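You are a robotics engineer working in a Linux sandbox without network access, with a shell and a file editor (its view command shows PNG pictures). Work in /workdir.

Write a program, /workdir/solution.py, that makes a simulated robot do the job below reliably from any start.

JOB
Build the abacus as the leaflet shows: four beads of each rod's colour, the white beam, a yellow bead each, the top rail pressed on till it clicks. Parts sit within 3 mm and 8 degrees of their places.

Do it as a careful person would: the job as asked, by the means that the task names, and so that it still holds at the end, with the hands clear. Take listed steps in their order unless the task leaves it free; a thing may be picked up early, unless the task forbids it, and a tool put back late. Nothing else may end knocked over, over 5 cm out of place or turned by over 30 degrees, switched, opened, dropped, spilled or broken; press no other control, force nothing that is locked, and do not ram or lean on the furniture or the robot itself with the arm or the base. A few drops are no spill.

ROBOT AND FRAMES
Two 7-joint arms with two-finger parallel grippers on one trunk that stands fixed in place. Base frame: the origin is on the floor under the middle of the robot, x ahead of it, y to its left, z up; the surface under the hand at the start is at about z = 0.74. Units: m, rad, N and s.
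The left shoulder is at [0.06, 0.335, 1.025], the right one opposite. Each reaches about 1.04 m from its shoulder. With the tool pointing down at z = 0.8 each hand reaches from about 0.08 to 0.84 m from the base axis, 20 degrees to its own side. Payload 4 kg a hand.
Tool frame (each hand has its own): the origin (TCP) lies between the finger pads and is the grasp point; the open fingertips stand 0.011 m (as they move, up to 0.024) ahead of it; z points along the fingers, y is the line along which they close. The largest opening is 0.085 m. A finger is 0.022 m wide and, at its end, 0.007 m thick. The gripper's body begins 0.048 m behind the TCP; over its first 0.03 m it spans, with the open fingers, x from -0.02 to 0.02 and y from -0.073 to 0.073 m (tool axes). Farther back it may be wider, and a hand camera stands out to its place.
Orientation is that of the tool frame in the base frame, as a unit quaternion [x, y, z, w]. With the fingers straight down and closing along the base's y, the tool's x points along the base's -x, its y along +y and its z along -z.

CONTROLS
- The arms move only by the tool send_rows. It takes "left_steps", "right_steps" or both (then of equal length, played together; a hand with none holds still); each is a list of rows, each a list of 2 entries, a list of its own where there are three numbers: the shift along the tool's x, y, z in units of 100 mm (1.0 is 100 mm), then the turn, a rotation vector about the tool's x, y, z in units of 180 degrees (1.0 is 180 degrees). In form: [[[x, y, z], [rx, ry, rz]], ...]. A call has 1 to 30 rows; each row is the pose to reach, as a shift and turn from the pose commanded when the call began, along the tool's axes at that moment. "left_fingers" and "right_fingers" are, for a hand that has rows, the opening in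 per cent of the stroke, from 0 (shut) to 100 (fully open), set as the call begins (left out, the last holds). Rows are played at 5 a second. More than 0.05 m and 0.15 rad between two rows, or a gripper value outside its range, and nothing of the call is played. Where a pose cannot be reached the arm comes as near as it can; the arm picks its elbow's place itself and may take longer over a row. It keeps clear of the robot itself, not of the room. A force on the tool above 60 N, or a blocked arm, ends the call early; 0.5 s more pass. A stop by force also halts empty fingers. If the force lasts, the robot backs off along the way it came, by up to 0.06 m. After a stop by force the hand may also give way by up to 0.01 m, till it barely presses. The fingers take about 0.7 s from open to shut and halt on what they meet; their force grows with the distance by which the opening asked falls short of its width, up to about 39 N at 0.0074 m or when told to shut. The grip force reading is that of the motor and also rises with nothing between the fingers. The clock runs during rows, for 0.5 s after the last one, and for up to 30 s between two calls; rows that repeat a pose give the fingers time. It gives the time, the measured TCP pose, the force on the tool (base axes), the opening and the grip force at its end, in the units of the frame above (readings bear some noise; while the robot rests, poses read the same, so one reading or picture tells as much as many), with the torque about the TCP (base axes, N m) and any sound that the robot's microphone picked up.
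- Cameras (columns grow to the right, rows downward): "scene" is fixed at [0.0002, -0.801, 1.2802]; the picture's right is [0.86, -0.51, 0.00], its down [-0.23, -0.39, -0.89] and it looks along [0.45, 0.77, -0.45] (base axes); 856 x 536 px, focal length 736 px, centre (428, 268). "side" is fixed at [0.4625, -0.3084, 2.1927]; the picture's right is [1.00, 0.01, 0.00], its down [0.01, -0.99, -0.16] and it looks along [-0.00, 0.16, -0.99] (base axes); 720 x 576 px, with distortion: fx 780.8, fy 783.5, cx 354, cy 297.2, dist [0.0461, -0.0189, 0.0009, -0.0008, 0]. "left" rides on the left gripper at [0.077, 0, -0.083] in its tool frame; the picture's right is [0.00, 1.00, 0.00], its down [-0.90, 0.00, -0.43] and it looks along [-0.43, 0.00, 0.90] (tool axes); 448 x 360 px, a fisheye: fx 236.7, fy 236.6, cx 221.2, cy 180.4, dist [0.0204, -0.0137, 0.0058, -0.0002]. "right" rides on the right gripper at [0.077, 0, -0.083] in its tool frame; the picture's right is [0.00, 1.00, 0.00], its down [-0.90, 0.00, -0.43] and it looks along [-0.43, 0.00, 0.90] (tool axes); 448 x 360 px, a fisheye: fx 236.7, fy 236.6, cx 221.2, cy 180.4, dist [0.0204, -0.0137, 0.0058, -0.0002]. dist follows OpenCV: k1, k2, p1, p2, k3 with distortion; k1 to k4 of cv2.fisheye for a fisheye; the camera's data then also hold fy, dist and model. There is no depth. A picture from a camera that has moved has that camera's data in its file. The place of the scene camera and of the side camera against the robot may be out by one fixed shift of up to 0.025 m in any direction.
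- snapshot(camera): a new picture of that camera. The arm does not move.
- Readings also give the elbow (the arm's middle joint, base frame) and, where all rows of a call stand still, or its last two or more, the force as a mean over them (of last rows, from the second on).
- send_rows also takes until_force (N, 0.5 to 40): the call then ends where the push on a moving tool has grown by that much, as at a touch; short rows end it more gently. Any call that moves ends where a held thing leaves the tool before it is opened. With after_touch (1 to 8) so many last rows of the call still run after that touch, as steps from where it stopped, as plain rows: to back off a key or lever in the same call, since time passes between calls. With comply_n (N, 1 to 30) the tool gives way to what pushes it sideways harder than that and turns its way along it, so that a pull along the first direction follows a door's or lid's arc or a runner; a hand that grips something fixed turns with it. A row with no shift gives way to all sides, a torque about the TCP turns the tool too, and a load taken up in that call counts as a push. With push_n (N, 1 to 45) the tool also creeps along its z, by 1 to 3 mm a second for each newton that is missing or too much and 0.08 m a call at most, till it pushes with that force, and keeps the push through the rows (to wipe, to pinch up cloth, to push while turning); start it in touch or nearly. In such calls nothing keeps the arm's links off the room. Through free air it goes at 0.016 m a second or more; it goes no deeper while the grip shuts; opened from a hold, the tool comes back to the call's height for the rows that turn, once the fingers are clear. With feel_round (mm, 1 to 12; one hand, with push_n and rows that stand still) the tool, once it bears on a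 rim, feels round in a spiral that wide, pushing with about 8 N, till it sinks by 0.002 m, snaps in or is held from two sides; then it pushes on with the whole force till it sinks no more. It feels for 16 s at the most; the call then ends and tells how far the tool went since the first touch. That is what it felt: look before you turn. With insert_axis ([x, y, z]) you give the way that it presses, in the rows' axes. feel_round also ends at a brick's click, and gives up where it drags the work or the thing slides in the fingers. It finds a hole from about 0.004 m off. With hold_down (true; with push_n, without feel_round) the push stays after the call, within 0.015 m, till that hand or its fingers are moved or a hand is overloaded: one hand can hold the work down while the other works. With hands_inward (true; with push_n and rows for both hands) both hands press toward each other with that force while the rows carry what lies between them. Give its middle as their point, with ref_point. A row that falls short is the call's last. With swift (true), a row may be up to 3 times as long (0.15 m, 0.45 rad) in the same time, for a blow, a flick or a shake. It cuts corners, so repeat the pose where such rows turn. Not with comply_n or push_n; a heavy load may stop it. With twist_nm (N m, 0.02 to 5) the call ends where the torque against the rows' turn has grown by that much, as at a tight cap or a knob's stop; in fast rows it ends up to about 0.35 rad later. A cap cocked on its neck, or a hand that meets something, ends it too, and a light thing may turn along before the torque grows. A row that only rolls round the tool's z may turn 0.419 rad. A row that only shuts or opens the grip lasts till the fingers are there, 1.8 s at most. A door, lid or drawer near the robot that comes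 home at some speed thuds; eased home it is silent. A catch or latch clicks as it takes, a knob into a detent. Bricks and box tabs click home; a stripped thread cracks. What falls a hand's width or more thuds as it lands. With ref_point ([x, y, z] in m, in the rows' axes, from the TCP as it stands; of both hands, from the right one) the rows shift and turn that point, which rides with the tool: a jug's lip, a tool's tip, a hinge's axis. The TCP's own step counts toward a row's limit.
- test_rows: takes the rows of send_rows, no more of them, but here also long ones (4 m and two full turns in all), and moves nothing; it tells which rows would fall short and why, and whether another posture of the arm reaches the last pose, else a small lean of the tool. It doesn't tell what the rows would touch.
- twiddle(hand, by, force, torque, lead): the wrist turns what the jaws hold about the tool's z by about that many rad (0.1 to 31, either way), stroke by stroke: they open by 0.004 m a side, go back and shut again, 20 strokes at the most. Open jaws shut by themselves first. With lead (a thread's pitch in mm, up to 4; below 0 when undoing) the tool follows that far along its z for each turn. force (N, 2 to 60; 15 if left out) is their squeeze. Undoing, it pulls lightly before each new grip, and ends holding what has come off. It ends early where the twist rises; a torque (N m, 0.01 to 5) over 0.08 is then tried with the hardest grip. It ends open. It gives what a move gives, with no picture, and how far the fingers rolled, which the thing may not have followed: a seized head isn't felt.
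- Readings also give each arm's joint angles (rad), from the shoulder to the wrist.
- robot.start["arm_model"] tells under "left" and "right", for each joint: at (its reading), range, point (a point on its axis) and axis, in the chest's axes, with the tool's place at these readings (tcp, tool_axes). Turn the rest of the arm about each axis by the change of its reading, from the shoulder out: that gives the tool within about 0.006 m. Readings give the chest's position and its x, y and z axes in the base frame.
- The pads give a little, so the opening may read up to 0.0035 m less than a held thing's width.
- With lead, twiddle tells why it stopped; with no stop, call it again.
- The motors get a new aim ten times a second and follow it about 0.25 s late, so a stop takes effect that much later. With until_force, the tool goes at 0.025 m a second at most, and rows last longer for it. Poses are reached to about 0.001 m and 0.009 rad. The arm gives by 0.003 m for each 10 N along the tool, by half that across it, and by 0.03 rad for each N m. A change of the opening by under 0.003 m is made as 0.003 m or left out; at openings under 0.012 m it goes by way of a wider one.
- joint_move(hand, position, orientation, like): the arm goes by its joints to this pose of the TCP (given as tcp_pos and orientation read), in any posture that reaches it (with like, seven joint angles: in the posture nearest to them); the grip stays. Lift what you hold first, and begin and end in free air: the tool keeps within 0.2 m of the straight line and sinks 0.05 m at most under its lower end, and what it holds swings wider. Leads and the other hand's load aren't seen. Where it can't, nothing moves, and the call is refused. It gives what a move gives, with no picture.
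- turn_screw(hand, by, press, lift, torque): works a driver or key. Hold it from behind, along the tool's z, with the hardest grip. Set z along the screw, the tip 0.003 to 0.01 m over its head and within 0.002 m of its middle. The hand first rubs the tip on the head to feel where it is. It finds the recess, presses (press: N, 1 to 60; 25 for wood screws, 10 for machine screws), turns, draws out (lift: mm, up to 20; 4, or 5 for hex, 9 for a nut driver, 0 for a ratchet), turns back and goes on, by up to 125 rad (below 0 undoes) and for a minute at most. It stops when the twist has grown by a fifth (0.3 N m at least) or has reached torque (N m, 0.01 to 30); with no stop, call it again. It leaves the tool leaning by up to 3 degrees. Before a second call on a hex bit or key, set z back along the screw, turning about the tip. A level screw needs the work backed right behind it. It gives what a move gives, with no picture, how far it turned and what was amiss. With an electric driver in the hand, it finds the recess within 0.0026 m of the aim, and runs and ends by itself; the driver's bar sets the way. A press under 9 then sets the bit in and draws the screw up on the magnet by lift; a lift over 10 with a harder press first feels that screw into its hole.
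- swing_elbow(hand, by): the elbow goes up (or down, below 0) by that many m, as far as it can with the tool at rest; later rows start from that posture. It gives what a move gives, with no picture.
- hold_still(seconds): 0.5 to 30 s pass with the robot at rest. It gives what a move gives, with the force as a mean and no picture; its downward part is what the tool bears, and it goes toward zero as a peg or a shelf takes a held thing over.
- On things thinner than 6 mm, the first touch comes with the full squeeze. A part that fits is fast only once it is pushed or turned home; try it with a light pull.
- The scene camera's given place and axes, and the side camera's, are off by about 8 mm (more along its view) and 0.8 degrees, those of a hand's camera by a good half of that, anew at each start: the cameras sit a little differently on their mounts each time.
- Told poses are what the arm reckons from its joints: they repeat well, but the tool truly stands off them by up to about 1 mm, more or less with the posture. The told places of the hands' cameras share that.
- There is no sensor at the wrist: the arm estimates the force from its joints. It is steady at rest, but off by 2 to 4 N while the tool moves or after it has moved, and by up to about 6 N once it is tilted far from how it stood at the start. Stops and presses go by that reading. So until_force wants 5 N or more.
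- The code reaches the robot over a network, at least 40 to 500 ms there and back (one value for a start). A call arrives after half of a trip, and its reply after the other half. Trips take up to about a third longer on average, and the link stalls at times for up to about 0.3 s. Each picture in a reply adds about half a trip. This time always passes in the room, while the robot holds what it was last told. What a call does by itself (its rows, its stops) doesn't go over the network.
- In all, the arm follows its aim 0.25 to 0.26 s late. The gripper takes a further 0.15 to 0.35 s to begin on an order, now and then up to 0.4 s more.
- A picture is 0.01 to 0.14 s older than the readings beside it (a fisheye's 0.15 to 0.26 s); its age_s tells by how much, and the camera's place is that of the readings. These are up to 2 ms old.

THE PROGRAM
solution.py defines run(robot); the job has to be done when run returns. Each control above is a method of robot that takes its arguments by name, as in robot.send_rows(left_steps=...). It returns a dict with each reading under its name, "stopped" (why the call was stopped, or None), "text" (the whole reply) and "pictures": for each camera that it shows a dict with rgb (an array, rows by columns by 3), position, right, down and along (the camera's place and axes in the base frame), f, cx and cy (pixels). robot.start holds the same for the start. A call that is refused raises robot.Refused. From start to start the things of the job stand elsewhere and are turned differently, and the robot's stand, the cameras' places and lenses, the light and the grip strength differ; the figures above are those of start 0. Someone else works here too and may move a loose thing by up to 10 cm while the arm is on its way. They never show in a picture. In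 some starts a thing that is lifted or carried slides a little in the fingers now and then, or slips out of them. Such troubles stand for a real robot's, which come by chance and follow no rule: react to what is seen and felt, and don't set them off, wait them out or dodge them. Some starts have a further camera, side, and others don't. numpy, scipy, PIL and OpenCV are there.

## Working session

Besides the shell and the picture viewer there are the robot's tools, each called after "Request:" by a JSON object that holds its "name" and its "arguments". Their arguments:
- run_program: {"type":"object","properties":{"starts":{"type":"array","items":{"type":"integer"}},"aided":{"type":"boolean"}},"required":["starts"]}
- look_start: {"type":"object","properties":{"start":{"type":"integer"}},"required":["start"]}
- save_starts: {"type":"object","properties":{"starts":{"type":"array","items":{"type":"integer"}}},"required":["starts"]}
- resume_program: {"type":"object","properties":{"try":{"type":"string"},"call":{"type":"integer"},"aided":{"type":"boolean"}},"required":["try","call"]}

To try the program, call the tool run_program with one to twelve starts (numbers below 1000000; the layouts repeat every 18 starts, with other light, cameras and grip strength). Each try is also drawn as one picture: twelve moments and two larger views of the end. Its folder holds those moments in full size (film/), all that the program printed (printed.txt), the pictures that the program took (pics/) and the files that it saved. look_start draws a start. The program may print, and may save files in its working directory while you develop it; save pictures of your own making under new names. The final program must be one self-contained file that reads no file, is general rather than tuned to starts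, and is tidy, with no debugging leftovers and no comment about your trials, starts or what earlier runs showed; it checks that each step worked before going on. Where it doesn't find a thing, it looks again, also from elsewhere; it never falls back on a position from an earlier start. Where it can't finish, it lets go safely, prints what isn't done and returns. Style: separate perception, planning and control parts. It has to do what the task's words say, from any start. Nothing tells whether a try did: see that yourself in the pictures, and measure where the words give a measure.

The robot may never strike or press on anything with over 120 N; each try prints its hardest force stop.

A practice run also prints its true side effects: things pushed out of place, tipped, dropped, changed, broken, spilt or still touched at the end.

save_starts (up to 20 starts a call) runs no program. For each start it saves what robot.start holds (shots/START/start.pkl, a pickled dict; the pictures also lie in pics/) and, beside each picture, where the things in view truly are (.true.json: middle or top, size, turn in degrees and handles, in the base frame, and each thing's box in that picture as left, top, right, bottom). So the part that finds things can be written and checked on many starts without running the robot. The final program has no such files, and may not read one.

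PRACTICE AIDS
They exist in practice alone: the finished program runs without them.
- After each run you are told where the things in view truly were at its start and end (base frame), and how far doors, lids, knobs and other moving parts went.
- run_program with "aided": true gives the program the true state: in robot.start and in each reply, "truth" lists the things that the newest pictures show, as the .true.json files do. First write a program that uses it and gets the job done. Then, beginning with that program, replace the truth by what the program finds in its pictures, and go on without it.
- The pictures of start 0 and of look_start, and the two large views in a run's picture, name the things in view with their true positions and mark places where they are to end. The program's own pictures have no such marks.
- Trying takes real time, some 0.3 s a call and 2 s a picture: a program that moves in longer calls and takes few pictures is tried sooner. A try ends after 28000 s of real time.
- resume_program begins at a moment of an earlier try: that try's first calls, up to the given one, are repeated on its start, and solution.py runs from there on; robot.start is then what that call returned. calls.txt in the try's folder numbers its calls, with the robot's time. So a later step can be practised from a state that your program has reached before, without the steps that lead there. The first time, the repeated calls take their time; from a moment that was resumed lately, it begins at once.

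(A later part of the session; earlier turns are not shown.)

```bash
cd /workdir && cat src/60_arm.py src/70_plan.py
```

```text
# ============================================================================
# Planning
# ============================================================================

ROW_LENGTH, ROW_TURN = 0.035, 0.13
TRAVEL_Z = TABLE_Z + RAIL_TOP + 0.015
APPROACH = 0.06


def pointing_down(place, yaw, lean=(0, 0, 0)):
    """A tool pose; the lean is a rotation vector in the tool's axes."""
    return frame(place, turn(UP * yaw) @ FINGERS_DOWN @ turn(lean))


def yaw_and_lean(pose):
    lean = turn_between(-pose[2, :3], UP)
    return yaw_of(pose[:3, :3] @ lean.T @ FINGERS_DOWN), rotvec(lean)


def backed(pose, distance):
    return shifted(pose, -distance * pose[:3, 2])


def glide(start, end, laps=0, step=ROW_LENGTH):
    """The poses from start to end, a row apart; laps adds whole turns about the upright."""
    (yaw, lean), (end_yaw, end_lean) = yaw_and_lean(start), yaw_and_lean(end)
    shift, swing, sway = end[:3, 3] - start[:3, 3], wrap(end_yaw - yaw) + 2 * np.pi * laps, end_lean - lean
    rows = max(1, int(np.ceil(max(np.linalg.norm(shift) / step, (abs(swing) + np.linalg.norm(sway)) / ROW_TURN))))
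    return [pointing_down(start[:3, 3] + shift * k, yaw + swing * k, lean + sway * k)
            for k in np.arange(1, rows + 1) / rows]


class Arm:
    """The kinematics of one arm."""

    MOST_STRETCH, LEAST_STRETCH = 0.98, 0.35
    MOST_TILT = 65 * DEG
    ROLL_PER_YAW = 0.88
    EASY_POSTURE = [0.0, 0.2, 0.0, 1.7, 0.0, 1.2, 0.0]

    def __init__(self, start, name):
        model = start["arm_model"][name]
        chest = frame(start["chest position"], Rotation.from_matrix(np.transpose(start["chest axes"])).as_matrix())
        self.side = 1 if name == "left" else -1
        self.angles, self.limits = np.array(model["at"]), np.array(model["range"])
        self.points, self.axes = apply(chest, model["point"]), unit(model["axis"]) @ chest[:3, :3].T
        self.tool = chest @ frame(model["tcp"], Rotation.from_matrix(np.transpose(model["tool_axes"])).as_matrix())
        self.shoulder, elbow, wrist = self.points[[1, 3, 5]]
        self.span = np.linalg.norm(elbow - self.shoulder) + np.linalg.norm(wrist - elbow)
        self.hand_length = np.linalg.norm(self.tool[:3, 3] - wrist)
        self.parked = pointing_down((0.42, 0.36 * self.side, 1.06), np.pi)

    def forward(self, angles):
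        """The tool's pose, and a point and the axis of each joint."""
        carry, points, axes = np.eye(4), [], []
        for point, axis, change in zip(self.points, self.axes, angles - self.angles):
            points.append(apply(carry, point))
            axes.append(carry[:3, :3] @ axis)
            spin = turn(axis * change)
            carry = carry @ frame(point - spin @ point, spin)
        return carry @ self.tool, np.array(points), np.array(axes)

    def elbows(self, angles, path):
        """The elbow's places while the tool follows the path by least joint motion; None if it cannot."""
        elbows = []
        for goal in path:
            for _ in range(6):
                tool, points, axes = self.forward(angles)
                error = np.r_[goal[:3, 3] - tool[:3, 3], rotvec(goal[:3, :3] @ tool[:3, :3].T)]
                if np.abs(error).max() < 2 * MM:
                    break
                slopes = np.vstack([np.cross(axes, tool[:3, 3] - points).T, axes.T])
                angles = angles + slopes.T @ np.linalg.solve(slopes @ slopes.T + 1e-6 * np.eye(6), error)
            else:
                return None
            if np.any((angles < self.limits[:, 0] + 0.05) | (angles > self.limits[:, 1] - 0.05)):
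                return None
            elbows.append(points[3])
        return np.array(elbows)

    def wrist(self, poses):
        """The wrist's place as seen from the shoulder."""
        return poses[..., :3, 3] - self.hand_length * poses[..., :3, 2] - self.shoulder

    def bearing(self, poses):
        wrist = self.wrist(poses)
        return np.arctan2(wrist[..., 1], wrist[..., 0])

    def strain(self, poses):
        """How awkward tool poses are for this arm; infinite out of reach."""
        stretch = np.linalg.norm(self.wrist(poses), axis=-1) / self.span
        roll = wrap(np.arctan2(poses[..., 0, 1], -poses[..., 1, 1]) - self.bearing(poses))
        tilt = np.arccos(np.clip(-poses[..., 2, 2], -1, 1))
        across = -self.side * poses[..., 1, 3]
        cost = (2 * (roll / np.pi) ** 4 + (tilt / (45 * DEG)) ** 2 + 2 * ramp(across, 0, 0.3) ** 2
                + ramp(stretch, 0.93, self.MOST_STRETCH) ** 2 + 3 * ramp(stretch, 0.55, self.LEAST_STRETCH) ** 2)
        within = (stretch < self.MOST_STRETCH) & (stretch > self.LEAST_STRETCH) & (tilt < self.MOST_TILT)
        return np.where(within, cost, np.inf)

    def drawn_in(self, pose):
        """The pose, shifted level toward the shoulder as far as reach demands."""
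        wrist = self.wrist(pose)
        excess = np.hypot(*wrist[:2]) - np.sqrt((self.MOST_STRETCH * self.span) ** 2 - wrist[2] ** 2) + 0.1 * MM
        return shifted(pose, -unit(wrist * [1, 1, 0]) * max(excess, 0))

    def path(self, start, stops, roll):
        """Glides through the stops, turning the way round that the last joint, now at roll, has room for."""
        path = []
        for stop in stops:
            swing = wrap(yaw_and_lean(stop)[0] - yaw_and_lean(start)[0]) - (self.bearing(stop) - self.bearing(start))
            rolls = {laps: roll - self.side * self.ROLL_PER_YAW * (swing + 2 * np.pi * laps) for laps in (0, -1, 1)}
            laps = 0 if abs(rolls[0]) + 0.1 * abs(swing) < 2.9 else min(rolls, key=lambda laps: abs(rolls[laps]))
            if max(offset(start, stop)) > 0.1 * MM or not path:
                path += glide(start, stop, laps)
            start, roll = stop, rolls[laps]
        return path


Grip = namedtuple("Grip", "cost hand body tool width opening")
Threading = namedtuple("Threading", "cost tool lift")
Handover = namedtuple("Handover", "cost offer taking width")
Drag = namedtuple("Drag", "cost hand body tool shift")


def cheapest(bounds, assess, patience=40):
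    """The option of least cost. The bounds are lower limits of the costs; assess gives an option or None."""
    best = None
    for index in np.argsort(bounds)[:patience]:
        if not np.isfinite(bounds[index]) or (best and best[0] <= bounds[index] + 0.05):
            break
        option = assess(index)
        if option and (best is None or option[0] < best[0]):
            best = option
    return best


@functools.lru_cache(maxsize=None)
def grip_table(name, side=0):
    """Tool poses in a part's frame that grip it from one side, and their costs, by way of gripping and by depth.

    The fingers close across the part. The tool may pitch about their line, and for a bar also roll a little.
    """
    width, height = section(name, side)
    if is_bead(name):
        spins, pitches, rolls = range(0, 360, 15), (*range(-60, 61, 12), 75, -75, 90), (0,)
        shifts, least_depth = {0: 0.0, 4: 0.3, -4: 0.3, 7: 1.0, -7: 1.0}, 0.0
    else:
        spins, pitches, rolls = (0, 180), (0, 12, -12, 24, -24), (0, 6, -6, 12, -12, 18, -18, 24, -24)
        shifts = {-10: 0.0, -30: 0.4, -50: 1.0, -70: 2.0, -85: 4.0, 40: 3.0, 75: 4.0}
        least_depth = 3 * MM - height / 2
    depths = height / 2 - np.arange(1, 10) * 1.5 * MM
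    poses, costs = [], []
    for spin, pitch, roll, shift in itertools.product(spins, pitches, rolls, shifts):
        tool = pointing_down((0, 0, 0), 0, rotvec(turn(Y * pitch * DEG) @ turn(X * roll * DEG)))
        tool = shifted(tool, shift * MM * (tool[:3, 0] if is_bead(name) else X))
        poses.append([spun(SIDES[side], spin * DEG) @ backed(tool, fingertip(width) - depth) for depth in depths])
        cost = shifts[shift] + (pitch / 30) ** 2 + (roll / 10) ** 2 + (depths[0] - depths) / (7.5 * MM)
        spare = depths - least_depth - width / 2 * abs(np.sin(roll * DEG))
        costs.append(np.where(spare > -1e-6, cost + 2 * ramp(spare, 3 * MM, 0), np.inf))
    return np.array(poses), np.array(costs)


def crowding(gaps, least, ample):
    """The cost of passing by something at these gaps: infinite up to the least, none from an ample one on."""
    return np.where(gaps > least, ramp(gaps, ample, 0), np.inf)


def squared_hold(name, hold):
    """A part's pose in the tool frame, with the turns that make no difference to the part taken out."""
    if not is_bead(name):
        return hold
    z = hold[:3, 2] * (-1 if hold[2, 2] > 0 else 1)
    y = unit(Y - z[1] * z)
    return frame(hold[:3, 3], np.c_[np.cross(y, z), y, z])


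def flat_hold(hold):
    """The hold of a bar once its sides lie flat against the pads."""
    across = hold[:3, np.abs(hold[1, :3]).argmax()]
    return frame(hold[:3, 3], turn_between(across * np.sign(across[1]), Y) @ hold[:3, :3])


class Planner:
    """Chooses grips, places and paths. Only one hand is out at a time: the other is taken to be parked."""

    ARM_ROOM = 0.07
    REGRIP_COST = 4.0
    MOST_FALL = 0.088
    RELEASE_SLACK = 10 * MM
    MIDDLE = 0.5, 0.0
    MEETING_PLACES = (0.54, -0.2), (0.46, -0.14), (0.6, -0.12)

    def __init__(self, scene, hands):
        self.scene, self.hands = scene, hands
        self.failed_grips = []

    def fixtures(self, hand):
        """What a hand must keep well away from."""
        parked = [Body("hand", hand_solids(STROKE), other.arm.parked) for other in self.hands if other is not hand]
        return self.scene.standing + [self.scene.wall] + parked

    def raised(self, hand, pose):
        """The pose, lifted till the hand and its load clear everything on the table."""
        return hand.arm.drawn_in(shifted(pose, UP * max(0, TRAVEL_Z - lowest(hand.solids(), pose))))

    def can_follow(self, hand, path):
        """Whether the arm can take the tool along a path, with the elbow off the wall and the forearm off the base."""
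        elbows = hand.arm.elbows(hand.angles, path)
        if elbows is None or elbows[:, 1].max() > max(self.scene.wall.place[1] - self.ARM_ROOM, elbows[0, 1] + 2 * MM):
            return False
        wrists = hand.arm.shoulder + hand.arm.wrist(np.array(path))
        forearm = np.concatenate([wrists + share * (elbows - wrists) for share in (0.2, 0.4, 0.6, 0.8)])
        return all(solid.distance(apply(inverse(body.pose), forearm)).min() > self.ARM_ROOM
                   for body in self.scene.standing for solid in body.bulk)

    def route(self, hand, goal, then=(), offer=None):
        """A free path for the hand to the goal, from where it can go on through the poses in then; or None.

        If the other hand holds a part, it is taken to stay where it is, or to wait at the pose of an offer.
        """
        over, onto = self.raised(hand, hand.aim), self.raised(hand, goal)
        inward = shifted(onto, hand.arm.parked[:3, 3] * [1, 0.5, 1] - onto[:3, 3])
        ways = [[over, onto, goal], [over, inward, onto, goal], [over, self.raised(hand, backed(goal, 0.1)), goal]]
        if flat_distance(hand.aim[:3, 3], goal[:3, 3]) < 0.12:
            ways.insert(0, [goal])
        bodies = self.fixtures(hand) + self.scene.loose + self.scene.floors
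        bodies += [Body("hand", other.solids(), other.pose if offer is None else offer)
                   for other in self.hands if other is not hand and other.held]
        for stops in ways:
            path = hand.arm.path(hand.aim, stops, hand.angles[6])
            checked = [hand.aim] + [pose for a, b in zip([hand.aim] + path, path) for pose in glide(a, b, step=0.015)]
            gaps = clearance(hand.solids(), checked, bodies, 0.008)
            if gaps.min() > min(gaps[0], gaps[-1]) - 2 * MM and self.can_follow(hand, path + list(then)):
                return path
        return None

    def grip(self, hand, body, step):
        """The best grip of this hand on a lying part, or None."""
        best = self._grip(hand, body, step, 13 * MM, 0.0)
        if best is None or best.cost > 2.0:
            best = min(filter(None, (best, self._grip(hand, body, step, 7 * MM, 0.6))), default=None,
                       key=lambda grip: grip.cost)
        return best

    def _grip(self, hand, body, step, slack, extra):
        side = side_facing(body.name, body.pose)
        width = section(body.name, side)[0]
        solids, floors = hand_solids(width + slack), self.scene.floors
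        table, costs = grip_table(body.name, side)
        tools = body.pose @ table
        costs = extra + costs + hand.arm.strain(tools)
        open_to = np.isfinite(costs)
        tips = solids[:2] + finger_solids(width)[:2]
        costs[open_to] += np.where(clearance(tips, tools[open_to], floors, 2 * MM) > 1.1 * MM, 0, np.inf)
        ways = np.flatnonzero(np.isfinite(costs).any(1))
        depths = costs[ways].argmin(1)
        tools, costs, table = tools[ways, depths], costs[ways, depths], table[ways, depths]
        if not len(ways):
            return None

        lifted = tools + np.outer(np.r_[UP, 0], [0, 0, 0, 5 * MM])
        room = np.minimum(clearance(solids, tools, [other for other in self.scene.loose if other is not body], 0.008),
                          clearance(solids, lifted, floors, 0.008))
        berth = clearance(solids, tools, self.fixtures(hand), 0.02)
        costs += 3 * crowding(room, MM, 0.008) ** 2 + 2 * crowding(berth, 4 * MM, 0.02) ** 2
        costs += 0.15 * np.linalg.norm(tools[:, :3, 1] - hand.pose[:3, 1], axis=1)
        for failed in self.failed_grips:
            alike = np.linalg.norm(tools[:, :3, 3] - failed[:3, 3], axis=1) < 0.02
            costs += 1.5 * alike * (tools[:, :3, 1] @ failed[:3, 1]) ** 8
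        holds = [squared_hold(body.name, inverse(pose)) for pose in table]
        _, samples, groups = np.unique(np.round([(*hold[:3, 2], hold[0, 3]) for hold in holds], 2) + 0.0, axis=0,
                                       return_index=True, return_inverse=True)
        grouped = [np.where(groups == group, costs, np.inf) for group in range(len(samples))]

        def assess_tool(index):
            before = backed(tools[index], APPROACH)
            approach = glide(before, tools[index], step=0.01)
            if (clearance(solids, approach, self.fixtures(hand) + self.scene.loose, 0.008).min() > 0.5 * MM
                    and self.route(hand, hand.arm.drawn_in(before), approach)):
                return Grip(costs[index], hand, body, tools[index], width, width + slack)
            return None

        def assess_hold(group):
            grip = cheapest(grouped[group], assess_tool, 8)
            return grip and grip._replace(cost=grip.cost + self._onward(hand, holds[grouped[group].argmin()], step))

        return cheapest([alike.min() + min(self._seatings(hand, holds[sample], step)[1].min(), self.REGRIP_COST)
                         for alike, sample in zip(grouped, samples)], assess_hold, 15)

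    def _onward(self, hand, hold, step):
        """What it costs to get a part that is held so to its seat, if need be by way of another grip."""
        threading = self.threading(hand, hold, step)
        return min(threading.cost, self.REGRIP_COST) if threading else self.REGRIP_COST

    def _seatings(self, hand, hold, step):
        """The tool's poses that have a part, held so, in its seat, and how awkward each is."""
        spins = np.arange(0, 360, 15 if is_bead(step.name) else 180) * DEG
        tools = self.scene.base.pose @ np.array([spun(step.seat, spin) for spin in spins]) @ inverse(hold)
        over_rods = frame(UP * (RAIL_TOP + 5 * MM + KINDS[step.name].height / 2 - step.seat[2, 3])) @ tools
        return tools, hand.arm.strain(over_rods) + 0.5 * np.sin(spins) ** 2

    def threading(self, hand, hold, step, like=None):
        """How to bring a part that is held so to its seat: the tool's pose there, and how far above to let go.

        Given an earlier plan to be like, it keeps to that unless another is clearly better.
        """
        kind, bead = KINDS[step.name], is_bead(step.name)
        if abs(hold[1, 2]) > np.sin((15 if bead else 3) * DEG):
            return None
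        top = TRAVEL_Z - TABLE_Z + kind.height / 2 - step.seat[2, 3]
        most = min(self.MOST_FALL, ROD_TOP - 0.02 + kind.height / 2 - step.seat[2, 3]) if bead else 0.0
        tools, bounds = self._seatings(hand, hold, step)
        if like:
            bounds += [0.5 * (offset(tool, like.tool)[1] > 8 * DEG) for tool in tools]
        lifts = np.linspace(top, 0, int(top / (3 * MM)) + 1)
        solids = hand_solids(kind.width + self.RELEASE_SLACK)

        def assess(index):
            descent = [shifted(tools[index], UP * lift) for lift in lifts]
            free = np.logical_and.accumulate(clearance(solids, descent, self.fixtures(hand), 4 * MM) > 3 * MM)
            if not free[0] or lifts[free][-1] > most:
                return None
            fall = lifts[free][-1]
            return Threading(bounds[index] + bead * ramp(fall, most - 0.025, most + 1e-6), tools[index], fall)

        return cheapest(bounds, assess)

    def free_spots(self, name, side):
        """Level frames on the table and the boards where a part can lie with that side up, and their costs."""
        spots = itertools.product(np.arange(0.33, 0.71, 0.025), np.arange(-0.4, 0.41, 0.025), range(0, 360, 30))
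        spots = np.array([upright((x, y, TABLE_Z), yaw * DEG) for x, y, yaw in spots])
        width = section(name, side)[0]
        half = np.array([width if is_bead(name) else BAR_LENGTH, width]) / 2 / MM
        footprint = box((*-half, 1), (*half, 25))
        corners = spots[:, :3, :3] @ footprint.corners.T + spots[:, :3, 3:]
        room = clearance([footprint], spots, self.scene.boards, 0.04)
        for board in self.scene.boards:
            local = apply(inverse(board.pose), corners.transpose(0, 2, 1))
            inset = (board.solids[0].high - np.abs(local))[..., :2].min(axis=(1, 2))
            spots[inset > 0, 2, 3] += BOARD_THICKNESS
            room = np.where(inset > 0, inset + 0.015, room)
        room = np.minimum(room, clearance([footprint], spots, self.scene.loose, 0.04))
        berth = clearance([footprint], spots, self.scene.standing, 0.11)
        costs = 2 * crowding(room, 0.02, 0.04) + 3 * crowding(berth, 0.05, 0.11)
        free = np.isfinite(costs) & (corners[:, 0].min(1) > 0.3)
        return spots[free], costs[free]

    def resting(self, hand, step):
        """The tool's pose that lays the held part on a free spot, handy for a better grip; or None."""
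        side = side_facing(step.name, hand.hold, -UP)
        width, height = section(step.name, side)
        level = inverse(hand.hold @ SIDES[side])
        excess = max(0, angle_between(level[:3, 2], -UP) - 35 * DEG)
        tipped = frame(axes=turn(unit(np.cross(level[:3, 2], -UP)) * excess)) @ level
        solids = hand_solids(width + self.RELEASE_SLACK) + finger_solids(width)
        floor = min(lowest(KINDS[step.name].solids, tipped @ hand.hold), lowest(solids, tipped) - MM)
        spots, costs = self.free_spots(step.name, side)
        tools = spots @ shifted(tipped, -UP * floor)

        plain = [(other, pitch, pointing_down((0, 0, 0), 0, Y * pitch * DEG) @ frame(-UP * 0.016))
                 for other in self.hands for pitch in (0, 12, 24)]
        taker, _, taking = min(plain, key=lambda way: way[1] / 50 + self._onward(way[0], inverse(way[2]), step))
        regrips = np.array([spots @ upright(UP * height / 2, spin) @ taking for spin in (0, np.pi)])
        costs += hand.arm.strain(tools) + taker.arm.strain(regrips).min(0)
        costs += 2 * np.linalg.norm(tools[:, :2, 3] - hand.pose[:2, 3], axis=1)

        def assess(index):
            tool = tools[index]
            above = shifted(tool, UP * APPROACH)
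            if (clearance(solids, [tool], self.fixtures(hand) + self.scene.loose)[0] > 0.008
                    and self.route(hand, above, glide(above, tool))):
                return costs[index], tool
            return None

        best = cheapest(costs, assess)

    def dragging(self, hand, body):
        """How the shut fingertips, set on a part's top, draw it into the open; or None."""
        top = body.place + UP * (body.place[2] - lowest(body.bulk, body.pose))
        tools = np.array([pointing_down(top, yaw * DEG, Y * pitch * DEG)
                          @ frame((np.clip(pitch, -11, 11) * MM, 0, -fingertip(0.0)))
                          for yaw in range(0, 360, 15) for pitch in (0, 20, -20, 35, -35, 50, -50, 62)])
        solids, others = hand_solids(0.0), [other for other in self.scene.loose if other is not body]
        obstacles = self.fixtures(hand) + others
        room = clearance(solids, tools, obstacles + self.scene.floors, 0.012)
        strains = hand.arm.strain(tools) + 2 * crowding(room, 3 * MM, 0.012)

        shifts = [turn(UP * way * DEG) @ X * length for way in range(0, 360, 15) for length in (0.04, 0.07, 0.1)]
        prospects = []
        for shift in shifts:
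            track = [shifted(body.pose, shift * share + UP * 2 * MM) for share in np.linspace(0, 1, 11)]
            gaps, end = clearance(body.bulk, track, obstacles + self.scene.floors, MM), track[-1][:3, 3]
            berth = clearance(body.bulk, track[-1:], self.scene.standing, 0.1)[0]
            space = clearance(body.bulk, track[-1:], others, 0.025)[0]
            prospects.append(np.inf if gaps.min() < gaps[0] - MM else
                             2 * (1 - berth / 0.1) + 2 * (1 - space / 0.025) + 10 * flat_distance(end, self.MIDDLE))

        def assess(index):
            tool, shift = tools[index // len(shifts)], shifts[index % len(shifts)]
            start, end = shifted(tool, UP * 6 * MM), shifted(tool, shift)
            path = glide(backed(start, APPROACH), start, step=0.01) + glide(tool, end, step=0.01)
            if (clearance(solids, path + [backed(end, APPROACH / 2)], obstacles, 4 * MM).min() > 3 * MM
                    and self.route(hand, backed(start, APPROACH), path)):
                return Drag(costs[index], hand, body, tool, shift)
            return None

        costs = np.add.outer(strains, prospects).ravel()
        return cheapest(costs, assess, 200)

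    def handover(self, giver, taker):
        """How a bar is turned by a quarter toward its top: the giver's pose, and the taker's in the bar's frame."""
        name, solids, options = giver.held, hand_solids(taker.opening), []
        offers = [(1.5 * rank, pointing_down((x, y, TRAVEL_Z + 0.04), yaw * DEG, X * roll * DEG))
                  for rank, (x, y) in enumerate(self.MEETING_PLACES) for yaw in range(0, 360, 20) for roll in (45, -45)]
        for side in (1, 3) if side_facing(name, giver.hold, -UP) == 2 else (0,):
            table, costs = grip_table(name, side)
            takings, costs = table[np.arange(len(table)), costs.argmin(1)], costs.min(1)
            relative = giver.hold @ takings
            costs += crowding(clearance(solids, relative, [Body("hand", solids, frame())]), 0.015, 0.02)
            costs[np.linalg.norm(relative[:, :3, 3], axis=1) < 0.06] = np.inf
            for extra, offer in offers:
                tools = offer @ relative
                own_sides = taker.arm.side * (offer[1, 2] - tools[:, 1, 2]) > 1.0
                totals = np.where(own_sides, extra + costs + giver.arm.strain(offer) + taker.arm.strain(tools), np.inf)
                options.append(Handover(totals.min(), offer, takings[totals.argmin()], section(name, side)[0]))

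        def assess(index):
            option = options[index]
            tool = option.offer @ giver.hold @ option.taking
            approach = glide(backed(tool, APPROACH), tool, step=0.01)
            if (clearance(solids, approach, [Body("hand", solids, option.offer)] + self.scene.standing).min() > 0.015
                    and self.route(giver, option.offer)
                    and self.route(taker, backed(tool, APPROACH), approach, option.offer)):
                return option
            return None

        return cheapest([option.cost for option in options], assess)

    def lookout(self, hand, step, tool):
        """From where the hand sees both the held part and the rods: above the seat, or with a bar beside it."""
        pose, across = self.raised(hand, tool), self.scene.base.pose[:3, 1]
        if is_bead(step.name):
            return pose
        return hand.arm.drawn_in(shifted(pose, -0.1 * across * np.sign(across @ hand.arm.wrist(pose))))

    def inspections(self, hand, seat):
        """Poses that look at a seat from either side of the row of rods, the handier one first."""
        base, sides = self.scene.base.pose, []
        for side in (1, -1):
            place = apply(base, (seat[0, 3], side * 0.1, 0))
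            poses = [self.raised(hand, pointing_down(place, yaw_of(base) + spin)) for spin in (0, np.pi)]
            pose = min(poses, key=lambda pose: hand.arm.strain(pose) + offset(pose, hand.pose)[1] / np.pi)
            sides.append((np.linalg.norm(hand.arm.wrist(pose)) + flat_distance(pose[:3, 3], place), side, pose))
        return [pose for _, _, pose in sorted(sides)]

    def pressing(self, hand, point):
        """The tool's pose, as upright as reach allows, with the shut fingertips at a point."""
        outward = unit((point - hand.arm.shoulder) * [1, 1, 0])
        yaw = np.arctan2(outward[1], outward[0]) + np.pi
        tools = [backed(pointing_down(point, yaw, Y * lean * DEG), fingertip(0.0)) for lean in range(0, 36, 5)]
        return next((tool for tool in tools if np.isfinite(hand.arm.strain(shifted(tool, UP * 0.02)))), None)
```

```bash
cd /workdir && awk '/^\[282\]/{f=1} f{print} /^\[320\]/{exit}' runs/029_start71/debug.txt | cut -c1-330; sed -n 280,320p runs/029_start71/calls.txt | tr '\n' ';'; ls runs/029_start71/film runs/029_start71/pics | head -30; ls runs/029_start71/pics | tail -40 | tr '\n' ' '
```

```text
[282] snap left
    check_base 0.1s True [584.1  26.  739.9] yaw -4.8 tilt 0.0 [350.58   0.94]
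    shows_seated 0.0s yellow bead on the blue rod True 0.82
    choose_grip 0.6s left cost 1.00 open 0.049 yellow [ 373.9 -186.3  749. ] yaw 0.0 tilt 0.0 yaw/lean [165.   0.  -0.   0.] hold [-0.   0.  15.9] [0. 0.]
[283] send_rows left 13 {'left_fingers': 57.64705882352941} t 677.7 [0.3722, -0.1855, 0.9506] q [1.03, 0.78, 0.02, 1.0, -0.02, 1.37, -0.75] ey 0.0789 w 0.0491 F [0.1, 0.5, -1.4] []
[284] snap left
    check_base 0.1s True [584.1  26.  739.9] yaw -4.8 tilt 0.0 [240.41   0.71]
    review 0.3s n=2 yellow [ 374.1 -186.7  749. ] yaw -0.0 tilt 0.0
    choose_grip 0.2s left cost 0.98 open 0.049 yellow [ 374.1 -186.7  749. ] yaw -0.0 tilt 0.0 yaw/lean [165.  -0.  -0.   0.] hold [ 0.   0.  15.9] [ 0. -0.]
[285] send_rows left 5 {'left_fingers': 57.64705882352941} t 680.5 [0.3739, -0.1861, 0.8241] q [1.03, 0.9, 0.02, 1.18, -0.02, 1.07, -0.75] ey 0.0501 w 0.0491 F [0.9, 0.2, -0.8] []
[286] snap left
    check_base 0.0s True [584.1  26.  739.9] yaw -4.8 tilt 0.0 [25.88  0.23]
    review 0.5s n=2 yellow [ 373.9 -186.9  749. ] yaw 0.0 tilt 0.0
    choose_grip 0.2s left cost 0.98 open 0.049 yellow [ 373.9 -186.9  749. ] yaw 0.0 tilt 0.0 yaw/lean [165.   0.   0.   0.] hold [ 0.   0.  15.9] [-0. -0.]
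[287] send_rows left 8 {'until_force': 9, 'left_fingers': 57.64705882352941} t 684.8 [0.3742, -0.1871, 0.7644] q [1.03, 0.98, 0.02, 1.21, -0.02, 0.95, -0.75] ey 0.0319 w 0.0491 F [-1.0, 1.0, -0.4] []
[288] snap left
    still_there 0.1s False [ 374.3 -184.   749. ] yaw -0.0 tilt 0.0 [412.59   0.03]
[289] send_rows left 3 {} t 686.6 [0.3742, -0.1859, 0.8252] q [1.03, 0.9, 0.02, 1.18, -0.02, 1.06, -0.75] ey 0.0509 w 0.0491 F [-0.3, -0.8, -0.4] []
[290] send_rows left 11 {} t 689.5 [0.296, -0.0561, 0.9507] q [0.89, 0.44, -0.19, 1.63, 0.09, 1.08, -0.08] ey 0.1952 w 0.0491 F [-0.3, 0.9, -0.6] []
[291] send_rows left 2 {'left_fingers': 99.99999999999999} t 691.2 [0.296, -0.0558, 0.9509] q [0.89, 0.44, -0.19, 1.63, 0.09, 1.09, -0.08] ey 0.1952 w 0.0853 F [-0.2, 1.0, -0.5] []
[292] snap left
[293] send_rows left 15 {} t 695.3 [0.4338, -0.1474, 0.942] q [0.99, 0.79, 0.2, 1.0, -0.14, 1.36, -1.37] ey 0.0812 w 0.0853 F [-0.1, -0.6, -0.2] []
[294] snap left
[295] send_rows left 14 {} t 699.2 [0.4208, -0.2377, 0.9403] q [0.95, 1.01, -0.12, 0.56, 0.05, 1.56, -0.02] ey 0.0441 w 0.0853 F [7.9, 11.8, -3.3] []
[296] send_rows left 2 {} t 700.3 [0.4188, -0.2391, 0.9418] q [0.96, 1.02, -0.12, 0.54, 0.06, 1.58, -0.03] ey 0.0398 w 0.0853 F [19.1, 16.0, -4.3] []
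[297] send_rows left 2 {} t 701.6 [0.4181, -0.2386, 0.9425] q [0.96, 1.02, -0.12, 0.54, 0.06, 1.58, -0.03] ey 0.0398 w 0.0853 F [19.2, 14.6, -5.5] []
[298] swing_elbow left 0 {} t 702.6 [0.418, -0.2386, 0.9428] q [0.96, 1.02, -0.12, 0.54, 0.06, 1.59, -0.03] ey 0.0398 w 0.0853 F [19.1, 14.6, -5.6] []
[299] send_rows left 2 {} t 703.9 [0.418, -0.24, 0.9427] q [0.97, 1.02, -0.11, 0.53, 0.07, 1.59, -0.02] ey 0.0379 w 0.0853 F [26.0, 20.9, -5.3] []
[300] send_rows left 2 {} t 705.0 [0.4153, -0.2412, 0.9423] q [0.97, 1.02, -0.11, 0.54, 0.07, 1.58, -0.02] ey 0.0382 w 0.0853 F [32.1, 23.0, -5.4] []
[301] send_rows left 2 {} t 706.1 [0.4151, -0.2413, 0.9423] q [0.97, 1.02, -0.11, 0.53, 0.07, 1.59, -0.02] ey 0.037 w 0.0853 F [31.5, 23.6, -5.9] []
[302] send_rows left 5 {} t 707.9 [0.3762, -0.2053, 0.9678] q [0.99, 1.11, -0.11, 0.29, 0.03, 1.96, -0.1] ey 0.018 w 0.0853 F [1.1, 0.6, -6.5] ['stopped in row 5 (left hand): the arm was blocked (hand on the other arm); the commanded p']
## A viewpoint is left out: stopped in row 5 (left hand): the arm was blocked (hand on the other arm); the commanded pose is now the measured one.
[303] send_rows left 16 {} t 711.9 [0.3155, -0.2188, 0.9358] q [0.98, 0.82, -0.39, 1.02, 0.34, 1.35, 1.29] ey 0.078 w 0.0853 F [-0.6, -1.0, 0.1] []
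[304] send_rows left 2 {} t 713.0 [0.3149, -0.221, 0.9425] q [0.97, 0.83, -0.4, 0.99, 0.3, 1.38, 1.29] ey 0.0789 w 0.0853 F [-1.3, -0.3, -2.6] []
[305] snap left
    search 1.8s n=2 yellow [ 297.2 -165.1  749. ] yaw 0.0 tilt 0.0
## yellow bead on the green rod: it does not show between the fingers.
    choose_grip 0.4s left cost 0.88 open 0.049 yellow [ 297.2 -165.1  749. ] yaw 0.0 tilt 0.0 yaw/lean [45.  0.  0.  0.] hold [-0.   0.  15.9] [-0. -0.]
[306] send_rows left 3 {'left_fingers': 57.64705882352941} t 716.9 [0.2975, -0.1646, 0.9416] q [0.92, 0.68, -0.37, 1.26, 0.24, 1.24, 1.06] ey 0.1239 w 0.0491 F [-0.3, -1.2, -0.4] []
[307] snap left
    check_base 0.1s True [584.1  26.  739.9] yaw -4.8 tilt 0.0 [139.76   0.8 ]
    review 0.2s n=2 yellow [ 296.8 -165.3  749. ] yaw -0.0 tilt 0.0
    choose_grip 0.3s left cost 0.85 open 0.049 yellow [ 296.8 -165.3  749. ] yaw -0.0 tilt 0.0 yaw/lean [45. -0. -0.  0.] hold [-0.  -0.  15.9] [-0.  0.]
[308] send_rows left 5 {'left_fingers': 57.64705882352941} t 719.5 [0.2962, -0.1651, 0.8244] q [0.94, 0.82, -0.34, 1.42, 0.3, 0.96, 1.0] ey 0.0881 w 0.0491 F [-0.8, 0.3, -1.0] []
[309] snap left
    check_base 0.0s True [584.1  26.  739.9] yaw -4.8 tilt 0.0 [0. 0.]
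    review 0.3s n=2 yellow [ 296.8 -165.3  749. ] yaw -0.0 tilt 0.0
    choose_grip 0.2s left cost 0.85 open 0.049 yellow [ 296.8 -165.3  749. ] yaw -0.0 tilt 0.0 yaw/lean [45. -0. -0.  0.] hold [-0.  -0.  15.9] [-0.  0.]
[310] send_rows left 9 {'until_force': 9, 'left_fingers': 57.64705882352941} t 724.0 [0.2965, -0.1652, 0.7647] q [0.95, 0.91, -0.31, 1.46, 0.34, 0.83, 0.98] ey 0.065 w 0.0491 F [-1.5, 0.3, 0.2] []
[311] snap left
    still_there 0.1s True [ 296.7 -165.5  749. ] yaw 0.1 tilt 0.0 [410.57   0.96]
[312] send_rows left 2 {'left_fingers': 0.0} t 725.9 [0.2966, -0.1654, 0.7651] q [0.95, 0.91, -0.31, 1.46, 0.34, 0.83, 0.98] ey 0.065 w 0.0357 F [-1.4, 0.3, 0.4] []
[313] send_rows left 6 {} t 727.8 [0.2974, -0.1652, 0.8249] q [0.93, 0.82, -0.35, 1.42, 0.31, 0.96, 1.0] ey 0.0881 w 0.0357 F [-1.2, 0.3, -1.6] []
[314] send_rows left 23 {} t 733.2 [0.6291, 0.0221, 0.9549] q [0.54, 0.91, 0.16, 0.72, -0.13, 1.52, -0.36] ey 0.1621 w 0.0357 F [-0.7, 0.2, 0.5] []
[315] snap left
    find_in_hand 0.8s 0.88 [-1.5  0.9 15.6] axis [-0.5  0.2] [627.5  21.3 939.3] yaw 175.0 tilt 0.4
    check_base 0.1s True [583.9  25.8 740.1] yaw -4.7 tilt 0.0 [440.19   0.97]
    line_up 1.1s cost 0.23 lift 0 yaw/lean [175.  -0.  -1.   0.]
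[316] send_rows left 18 {'until_force': 7} t 739.4 [0.6307, 0.0228, 0.8908] q [0.55, 0.96, 0.15, 0.84, -0.13, 1.37, -0.35] ey 0.156 w 0.0357 F [-1.8, -0.5, -0.3] []
[317] send_rows left 2 {'left_fingers': 53.76470588235294} t 741.3 [0.6307, 0.0228, 0.8908] q [0.55, 0.96, 0.15, 0.83, -0.13, 1.37, -0.35] ey 0.156 w 0.0464 F [-1.7, -0.6, -0.8] []
[318] send_rows left 3 {} t 742.6 [0.6311, 0.0233, 0.9521] q [0.54, 0.93, 0.15, 0.7, -0.12, 1.53, -0.36] ey 0.162 w 0.0464 F [-0.5, -0.4, -0.3] []
[319] send_rows left 4 {} t 744.1 [0.6367, 0.1224, 0.9517] q [0.4, 0.81, 0.15, 0.94, -0.11, 1.4, -0.2] ey 0.216 w 0.0464 F [-0.2, -0.9, -1.0] []
[320] snap left
280 671.6 s send_rows;281 673.3 s send_rows;282 673.5 s snapshot;283 677.7 s send_rows;284 677.9 s snapshot;285 680.5 s send_rows;286 680.6 s snapshot;287 684.8 s send_rows;288 685.0 s snapshot;289 686.6 s send_rows;290 689.5 s send_rows;291 691.2 s send_rows;292 691.4 s snapshot;293 695.3 s send_rows;294 695.5 s snapshot;295 699.2 s send_rows;296 700.3 s send_rows;297 701.6 s send_rows;298 702.6 s swing_elbow;299 703.9 s send_rows;300 705.0 s send_rows;301 706.1 s send_rows;302 707.9 s send_rows;303 711.9 s send_rows;304 713.0 s send_rows;305 713.3 s snapshot;306 716.9 s send_rows;307 717.1 s snapshot;308 719.5 s send_rows;309 719.8 s snapshot;310 724.0 s send_rows;311 724.2 s snapshot;312 725.9 s send_rows;313 727.8 s send_rows;314 733.2 s send_rows;315 733.5 s snapshot;316 739.4 s send_rows;317 741.3 s send_rows;318 742.6 s send_rows;319 744.1 s send_rows;320 744.3 s snapshot;runs/029_start71/film:
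00_0s.png
01_37s.png
02_60s.png
03_91s.png
04_154s.png
05_206s.png
06_244s.png
07_314s.png
08_402s.png
09_507s.png
10_647s.png
11_799s.png

runs/029_start71/pics:
000_left.json
000_left.png
000_right.json
000_right.png
000_scene.json
000_scene.png
000_side.json
000_side.png
010_left.json
010_left.png
012_left.json
012_left.png
015_left.json
015_left.png
017_left.json
310_left.json 310_left.png 312_left.json 312_left.png 316_left.json 316_left.png 321_left.json 321_left.png 323_left.json 323_left.png 325_left.json 325_left.png 328_left.json 328_left.png 332_left.json 332_left.png 334_left.json 334_left.png 345_left.json 345_left.png 347_left.json 347_left.png 349_left.json 349_left.png 352_left.json 352_left.png 356_left.json 356_left.png 361_left.json 361_left.png 365_right.json 365_right.png 367_right.json 367_right.png 369_right.json 369_right.png 374_right.json 374_right.png 385_right.json 385_right.png 
```

```bash
cd /workdir && cat src/20_models.py && sed -n 1,236p src/10_geometry.py
```

```text
# The robot's hand, in its tool frame. Solids are given in mm.

STROKE = 0.085
FINGERS_DOWN = np.diag([-1.0, 1.0, -1.0])
PALM = box((-20, -35, -90), (20, 35, -60))
HAND_BACK = [box((-20, -35, -78), (20, 35, -48)), lathe(0, 0, [(41, -140), (41, -95), (36, -78)], sides=12),
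             lathe(0, 0, [(47, -360), (47, -140)], sides=12), box((35, -18, -122), (107, 18, -75)),
             box((30, -47, -182), (93, 47, -146)), box((-63, -22, -128), (-35, 22, -87))]


def fingertip(opening):
    """How far the fingertips stand ahead of the tool's origin at that opening."""
    return np.sqrt(0.0575 ** 2 - (opening / 2 - 0.0066) ** 2) - 0.033


@functools.lru_cache(maxsize=64)
def finger_solids(opening):
    half, tip = opening / 2 / MM, fingertip(opening) / MM
    pad = (11, half, tip), (11, half + 7, tip), (11, half, tip - 38), (11, half + 14, tip - 38)
    links = ((20, half + 1, tip - 39), (20, half + 13, tip - 39), (14, half + 31, tip - 46),
             (20, 6, -76), (15, 70, -72), (15, 70, -90))
    return [Solid(np.array([(face * x, side * y, z) for x, y, z in profile for face in (-1, 1)]) * MM)
            for profile in (pad, links) for side in (-1, 1)]


def hand_solids(opening):
    return finger_solids(round(opening, 4)) + HAND_BACK


# The room and the kit. A loose part's origin is its middle; that of the other things is on the table.

TABLE_Z = 0.74
TABLE_AREA = (0.16, 1.08), (-0.7, 0.7)
TABLE = [box((0, -1500, -100), (1500, 1500, 0))]
WALL = [box((-500, 0, 0), (1500, 100, 2500))]
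WALL_GUESS = 0.52
BOARD_THICKNESS = 8 * MM
BOARD = [box((-150, -125, 2), (150, 125, 8), "board")]
LEAFLET_LEAN = 31 * DEG
LEAFLET = [box((0, -210, 0), (2, 210, 297), "white"),
           Solid(np.array([(x, y, z) for x, z in ((3, 3), (3, 280), (140, 85)) for y in (-127, 127)]) * MM)]
LEAFLET_FOOT = [box((0, -210, 0), (190, 210, 4))]

PLATE_TOP, POST_TOP, ROD_TOP, RAIL_TOP = 25.5 * MM, 114 * MM, 167 * MM, 175 * MM
RODS, DOWELS, DOT_SIDE = (-45, 0, 45), (-88, 88), -29
ROD_COLOURS = ("red", "blue", "green")
BEAD_COLOURS = ROD_COLOURS + ("yellow",)
BEADS_PER_ROD = 4
BAR_LENGTH = 202 * MM

Kind = namedtuple("Kind", "solids width height")
KINDS = {colour: Kind([lathe(0, 0, [(9, -9), (18, -4), (18, 4), (9, 9)], colour), spot(0, 0, 4, 18, "edge"),
                       spot(0, 0, 7.4, 3.5, "hole"), spot(0, 0, -7.4, 3.5, "hole")], 36 * MM, 18 * MM)
         for colour in BEAD_COLOURS}
BEAD_RINGS = [spot(0, 0, z, radius, "edge") for radius, z in ((18, 4), (9, 9), (4.9, 9), (3.5, 7.4))]
KINDS["beam"] = Kind([box((-101, -13, -6), (101, 13, 5.9)), box((-101, -13, 5.9), (101, 13, 6), "white")]
                     + [spot(x, 0, 6, 3.5 if x in RODS else 5.5, "hole") for x in RODS + DOWELS], 26 * MM, 12 * MM)
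KINDS["rail"] = Kind([mirrored([(101, 12.8, 7.3), (99.5, 12.8, 8.8)], "wood")]
                     + [box((-99.5, -12.8, z), (99.5, 12.8, z + 0.02), "edge", mark=True) for z in (8.8, -8.82)],
                     26 * MM, 18 * MM)
SIDES = [frame(axes=turn(X * quarters * np.pi / 2)) for quarters in range(4)]


def part(name, pose):
    return Body(name, KINDS[name].solids, pose)


def is_bead(name):
    return name in BEAD_COLOURS


def side_facing(name, pose, direction=UP):
    """Which of a bar's four SIDES, counted from its top, faces that way; a bead is taken to have a top only."""
    return 0 if is_bead(name) else int(np.argmax([(pose @ side)[:3, 2] @ direction for side in SIDES]))


def section(name, side):
    """A part's width and height with that side up."""
    kind = KINDS[name]
    return (kind.height, kind.width) if side % 2 else (kind.width, kind.height)


def base_solids(dots=()):
    solids = [box((-104.8, -39.8, 3), (104.8, 39.8, 25), "wood")]
    for x in DOWELS:
        solids += [box((x - 10.7, -12.7, 25), (x + 10.7, 12.7, 113.8), "wood"),
                   lathe(x, 0, [(5, 113.8), (5, 166), (3.5, 168)], "wood", 20)]
    solids += [lathe(x, 0, [(3, 25), (3, 164.5), (2, 166.5)], "edge", 16) for x in RODS]
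    return solids + [spot(x, DOT_SIDE, 25, 6.7, colour) for x, colour in zip(RODS, dots)]


Step = namedtuple("Step", "name seat title")


def leaflet_steps(dots):
    """The parts in the leaflet's order, each with its seat in the base's frame."""
    bead, beam, rail = (KINDS[name].height for name in ("yellow", "beam", "rail"))
    rods = {colour: RODS[dots.index(colour)] * MM for colour in ROD_COLOURS}
    steps = [Step(colour, frame((x, 0, PLATE_TOP + (level + 0.5) * bead)), f"{colour} bead {level + 1}")
             for colour, x in rods.items() for level in range(BEADS_PER_ROD)]
    steps.append(Step("beam", frame((0, 0, POST_TOP + beam / 2)), "white beam"))
    steps += [Step("yellow", frame((x, 0, POST_TOP + beam + bead / 2)), f"yellow bead on the {colour} rod")
              for colour, x in rods.items()]
    return steps + [Step("rail", frame((0, 0, RAIL_TOP - rail / 2)), "top rail")]
"""Builds the school abacus with two arms and their hand cameras.

Geometry    frames, convex solids and the models of the parts
Perception  finds the parts by colour and fits their outlines to the pictures
Planning    arm kinematics, clearances, grips and paths
Control     moves, grips and the steps of the leaflet, each with its check
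"""
import functools
import itertools
from collections import Counter, namedtuple

import cv2
import numpy as np
from scipy.optimize import linprog
from scipy.spatial import ConvexHull
from scipy.spatial.transform import Rotation

# ============================================================================
# Geometry
# ============================================================================

MM = 0.001
DEG = np.pi / 180
X, Y, UP = np.eye(3)


def unit(v):
    v = np.asarray(v, float)
    return v / np.maximum(np.linalg.norm(v, axis=-1, keepdims=True), 1e-12)


def turn(rotvec):
    """The rotation matrix of a rotation vector."""
    return cv2.Rodrigues(np.asarray(rotvec, float).reshape(3, 1))[0]


def rotvec(matrix):
    return Rotation.from_matrix(matrix).as_rotvec()


def turn_between(a, b):
    """The smallest rotation that takes direction a to direction b."""
    a, b = unit(a), unit(b)
    axis = np.cross(a, b)
    return turn(unit(axis) * np.arctan2(np.linalg.norm(axis), a @ b))


def angle_between(a, b):
    return float(np.arccos(np.clip(unit(a) @ unit(b), -1, 1)))


def frame(place=(0, 0, 0), axes=None):
    """A pose as a 4 x 4 matrix."""
    pose = np.eye(4)
    pose[:3, 3] = place
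    if axes is not None:
        pose[:3, :3] = axes
    return pose


def upright(place, yaw=0.0):
    return frame(place, turn(UP * yaw))


def inverse(pose):
    return frame(-pose[:3, :3].T @ pose[:3, 3], pose[:3, :3].T)


def shifted(pose, shift):
    return frame(pose[:3, 3] + shift, pose[:3, :3])


def spun(pose, angle):
    """The pose turned about its own z."""
    return pose @ upright((0, 0, 0), angle)


def apply(pose, points):
    return np.asarray(points, float) @ pose[:3, :3].T + pose[:3, 3]


def yaw_of(pose):
    return float(np.arctan2(pose[1, 0], pose[0, 0]))


def tilt_of(pose):
    return angle_between(pose[:3, 2], UP)


def wrap(angle):
    return (angle + np.pi) % (2 * np.pi) - np.pi


def flat_distance(a, b):
    return float(np.hypot(a[0] - b[0], a[1] - b[1]))


def offset(a, b):
    """The distance and the angle between two poses."""
    return float(np.linalg.norm(a[:3, 3] - b[:3, 3])), float(np.linalg.norm(rotvec(a[:3, :3].T @ b[:3, :3])))


def ramp(value, zero, one):
    return np.clip((value - zero) / (one - zero), 0, 1)


class Solid:
    """A convex solid of one paint. A mark is a flat patch on another solid."""

    def __init__(self, corners, paint=None, mark=False):
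        self.corners = np.asarray(corners, float)
        self.paint, self.mark = paint, mark
        hull = ConvexHull(self.corners)
        self.planes, face = np.unique(hull.equations.round(7), axis=0, return_inverse=True)
        face = face.ravel()
        edges = [(face[i], face[j], *np.delete(hull.simplices[i], k))
                 for i, row in enumerate(hull.neighbors) for k, j in enumerate(row)
                 if face[i] < face[j]]
        self.edges = np.array(edges)
        self.low, self.high = self.corners.min(0), self.corners.max(0)
        self.middle = (self.low + self.high) / 2
        self.radius = np.linalg.norm(self.corners - self.middle, axis=1).max()

    def outline(self, eye, spacing):
        """Points on the outline seen from eye, its direction there and the length each stands for.

        The spacing is an angle at the eye.
        """
        facing = self.planes[:, :3] @ eye + self.planes[:, 3] > 0
        rim = self.edges[facing[self.edges[:, 0]] != facing[self.edges[:, 1]]]
        a, b = self.corners[rim[:, 2]], self.corners[rim[:, 3]]
        span = np.linalg.norm(unit(a - eye) - unit(b - eye), axis=1) / spacing
        count = np.maximum(1, span.round().astype(int))
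        edge = np.repeat(np.arange(len(rim)), count)
        part = (np.arange(len(edge)) - (np.cumsum(count) - count)[edge] + 0.5) / count[edge]
        return a[edge] + (b - a)[edge] * part[:, None], unit(b - a)[edge], (span / count)[edge]

    def moved(self, pose):
        return Solid(apply(pose, self.corners), self.paint, self.mark)

    def entry(self, eye, points, grow=0.0):
        """Where the rays from eye (0) through points (1) enter this solid; infinite where they miss it."""
        ways = points - eye
        near = np.linalg.norm(np.cross(unit(ways), self.middle - eye), axis=1) < self.radius + 2 * abs(grow)
        entry = np.full(len(points), np.inf)
        rate = ways[near] @ self.planes[:, :3].T
        rate[np.abs(rate) < 1e-12] = 1e-12
        reach = (grow - self.planes[:, :3] @ eye - self.planes[:, 3]) / rate
        enter = np.where(rate < 0, reach, 0).max(1, initial=0)
        leave = np.where(rate > 0, reach, np.inf).min(1, initial=np.inf)
        entry[near] = np.where(enter < leave, enter, np.inf)
        return entry

    def distance(self, points):
        """The distance of points from the box round this solid."""
        return np.linalg.norm(np.maximum(np.maximum(self.low - points, points - self.high), 0), axis=-1)

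    def gaps(self, poses, other):
        """A lower bound of the distance from another solid, for each of this one's poses in the other's frame."""
        axes, places = poses[:, :3, :3], poses[:, :3, 3:]
        mine = axes @ self.corners.T + places
        theirs = axes.transpose(0, 2, 1) @ (other.corners.T - places)
        return np.maximum(((other.planes[:, :3] @ mine).min(2) + other.planes[:, 3]).max(1),
                          ((self.planes[:, :3] @ theirs).min(2) + self.planes[:, 3]).max(1))


class Body:
    """A rigid thing: its solids, the solids that it carries, its pose and how far that is trusted before a fit."""

    def __init__(self, name, solids, pose, cargo=()):
        self.name, self.solids, self.cargo = name, solids, list(cargo)
        self.expect(0.02, 0.02, 0.5, 0.5, pose)

    @property
    def place(self):
        return self.pose[:3, 3]

    @property
    def bulk(self):
        return [solid for solid in self.solids if not solid.mark] + self.cargo

    def expect_along(self, axes, shifts, turns, pose=None):
        """Sets the pose that a fit starts from, and by how much it may be out along and about the given axes."""
        self.prior = self.pose = self.pose if pose is None else pose
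        self.axes, self.spread = axes, np.r_[shifts, turns]
        return self

    def expect(self, across, height, tilt, yaw, pose=None):
        return self.expect_along(np.eye(3), (across, across, height), (tilt, tilt, yaw), pose)

    def hides(self, eye, points, grow=0.0):
        back = inverse(self.pose)
        eye, points = apply(back, eye), apply(back, points)
        return np.any([solid.entry(eye, points, grow) < 1 for solid in self.bulk], axis=0)


def lowest(solids, pose):
    """The height of the lowest corner of solids at that pose."""
    return min(apply(pose, solid.corners)[:, 2].min() for solid in solids)


def clearance(solids, poses, bodies, enough=0.02):
    """How far the solids keep from the bodies at each of the poses; more than enough is not told apart."""
    poses = np.asarray(poses)
    least = np.full(len(poses), enough)
    for body in bodies:
        local = inverse(body.pose) @ poses
        for solid in solids:
            middles = local[:, :3, :3] @ solid.middle + local[:, :3, 3]
            for other in body.bulk:
                near = other.distance(middles) - solid.radius < least
                if near.any():
                    least[near] = np.minimum(least[near], solid.gaps(local[near], other))
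    return least


def box(low, high, paint=None, mark=False):
    return Solid(np.array(list(itertools.product(*zip(low, high)))) * MM, paint, mark)


def mirrored(corners, paint):
    """The solid that has these corners and their mirror images in all three planes of its frame."""
    return Solid([np.multiply(corner, signs) * MM
                  for corner in corners for signs in itertools.product((-1, 1), repeat=3)], paint)


def lathe(x, y, profile, paint=None, sides=32, mark=False):
    """A solid of revolution about the upright through (x, y); the profile lists (radius, z) in mm."""
    angles = np.arange(sides) * 2 * np.pi / sides
    fill = 2 / (1 + np.cos(np.pi / sides))
    return Solid(np.array([(x + r * fill * np.cos(a), y + r * fill * np.sin(a), z)
                           for r, z in profile for a in angles]) * MM, paint, mark)


def spot(x, y, z, radius, paint):
    return lathe(x, y, [(radius, z - 0.01), (radius, z + 0.01)], paint, mark=True)
```

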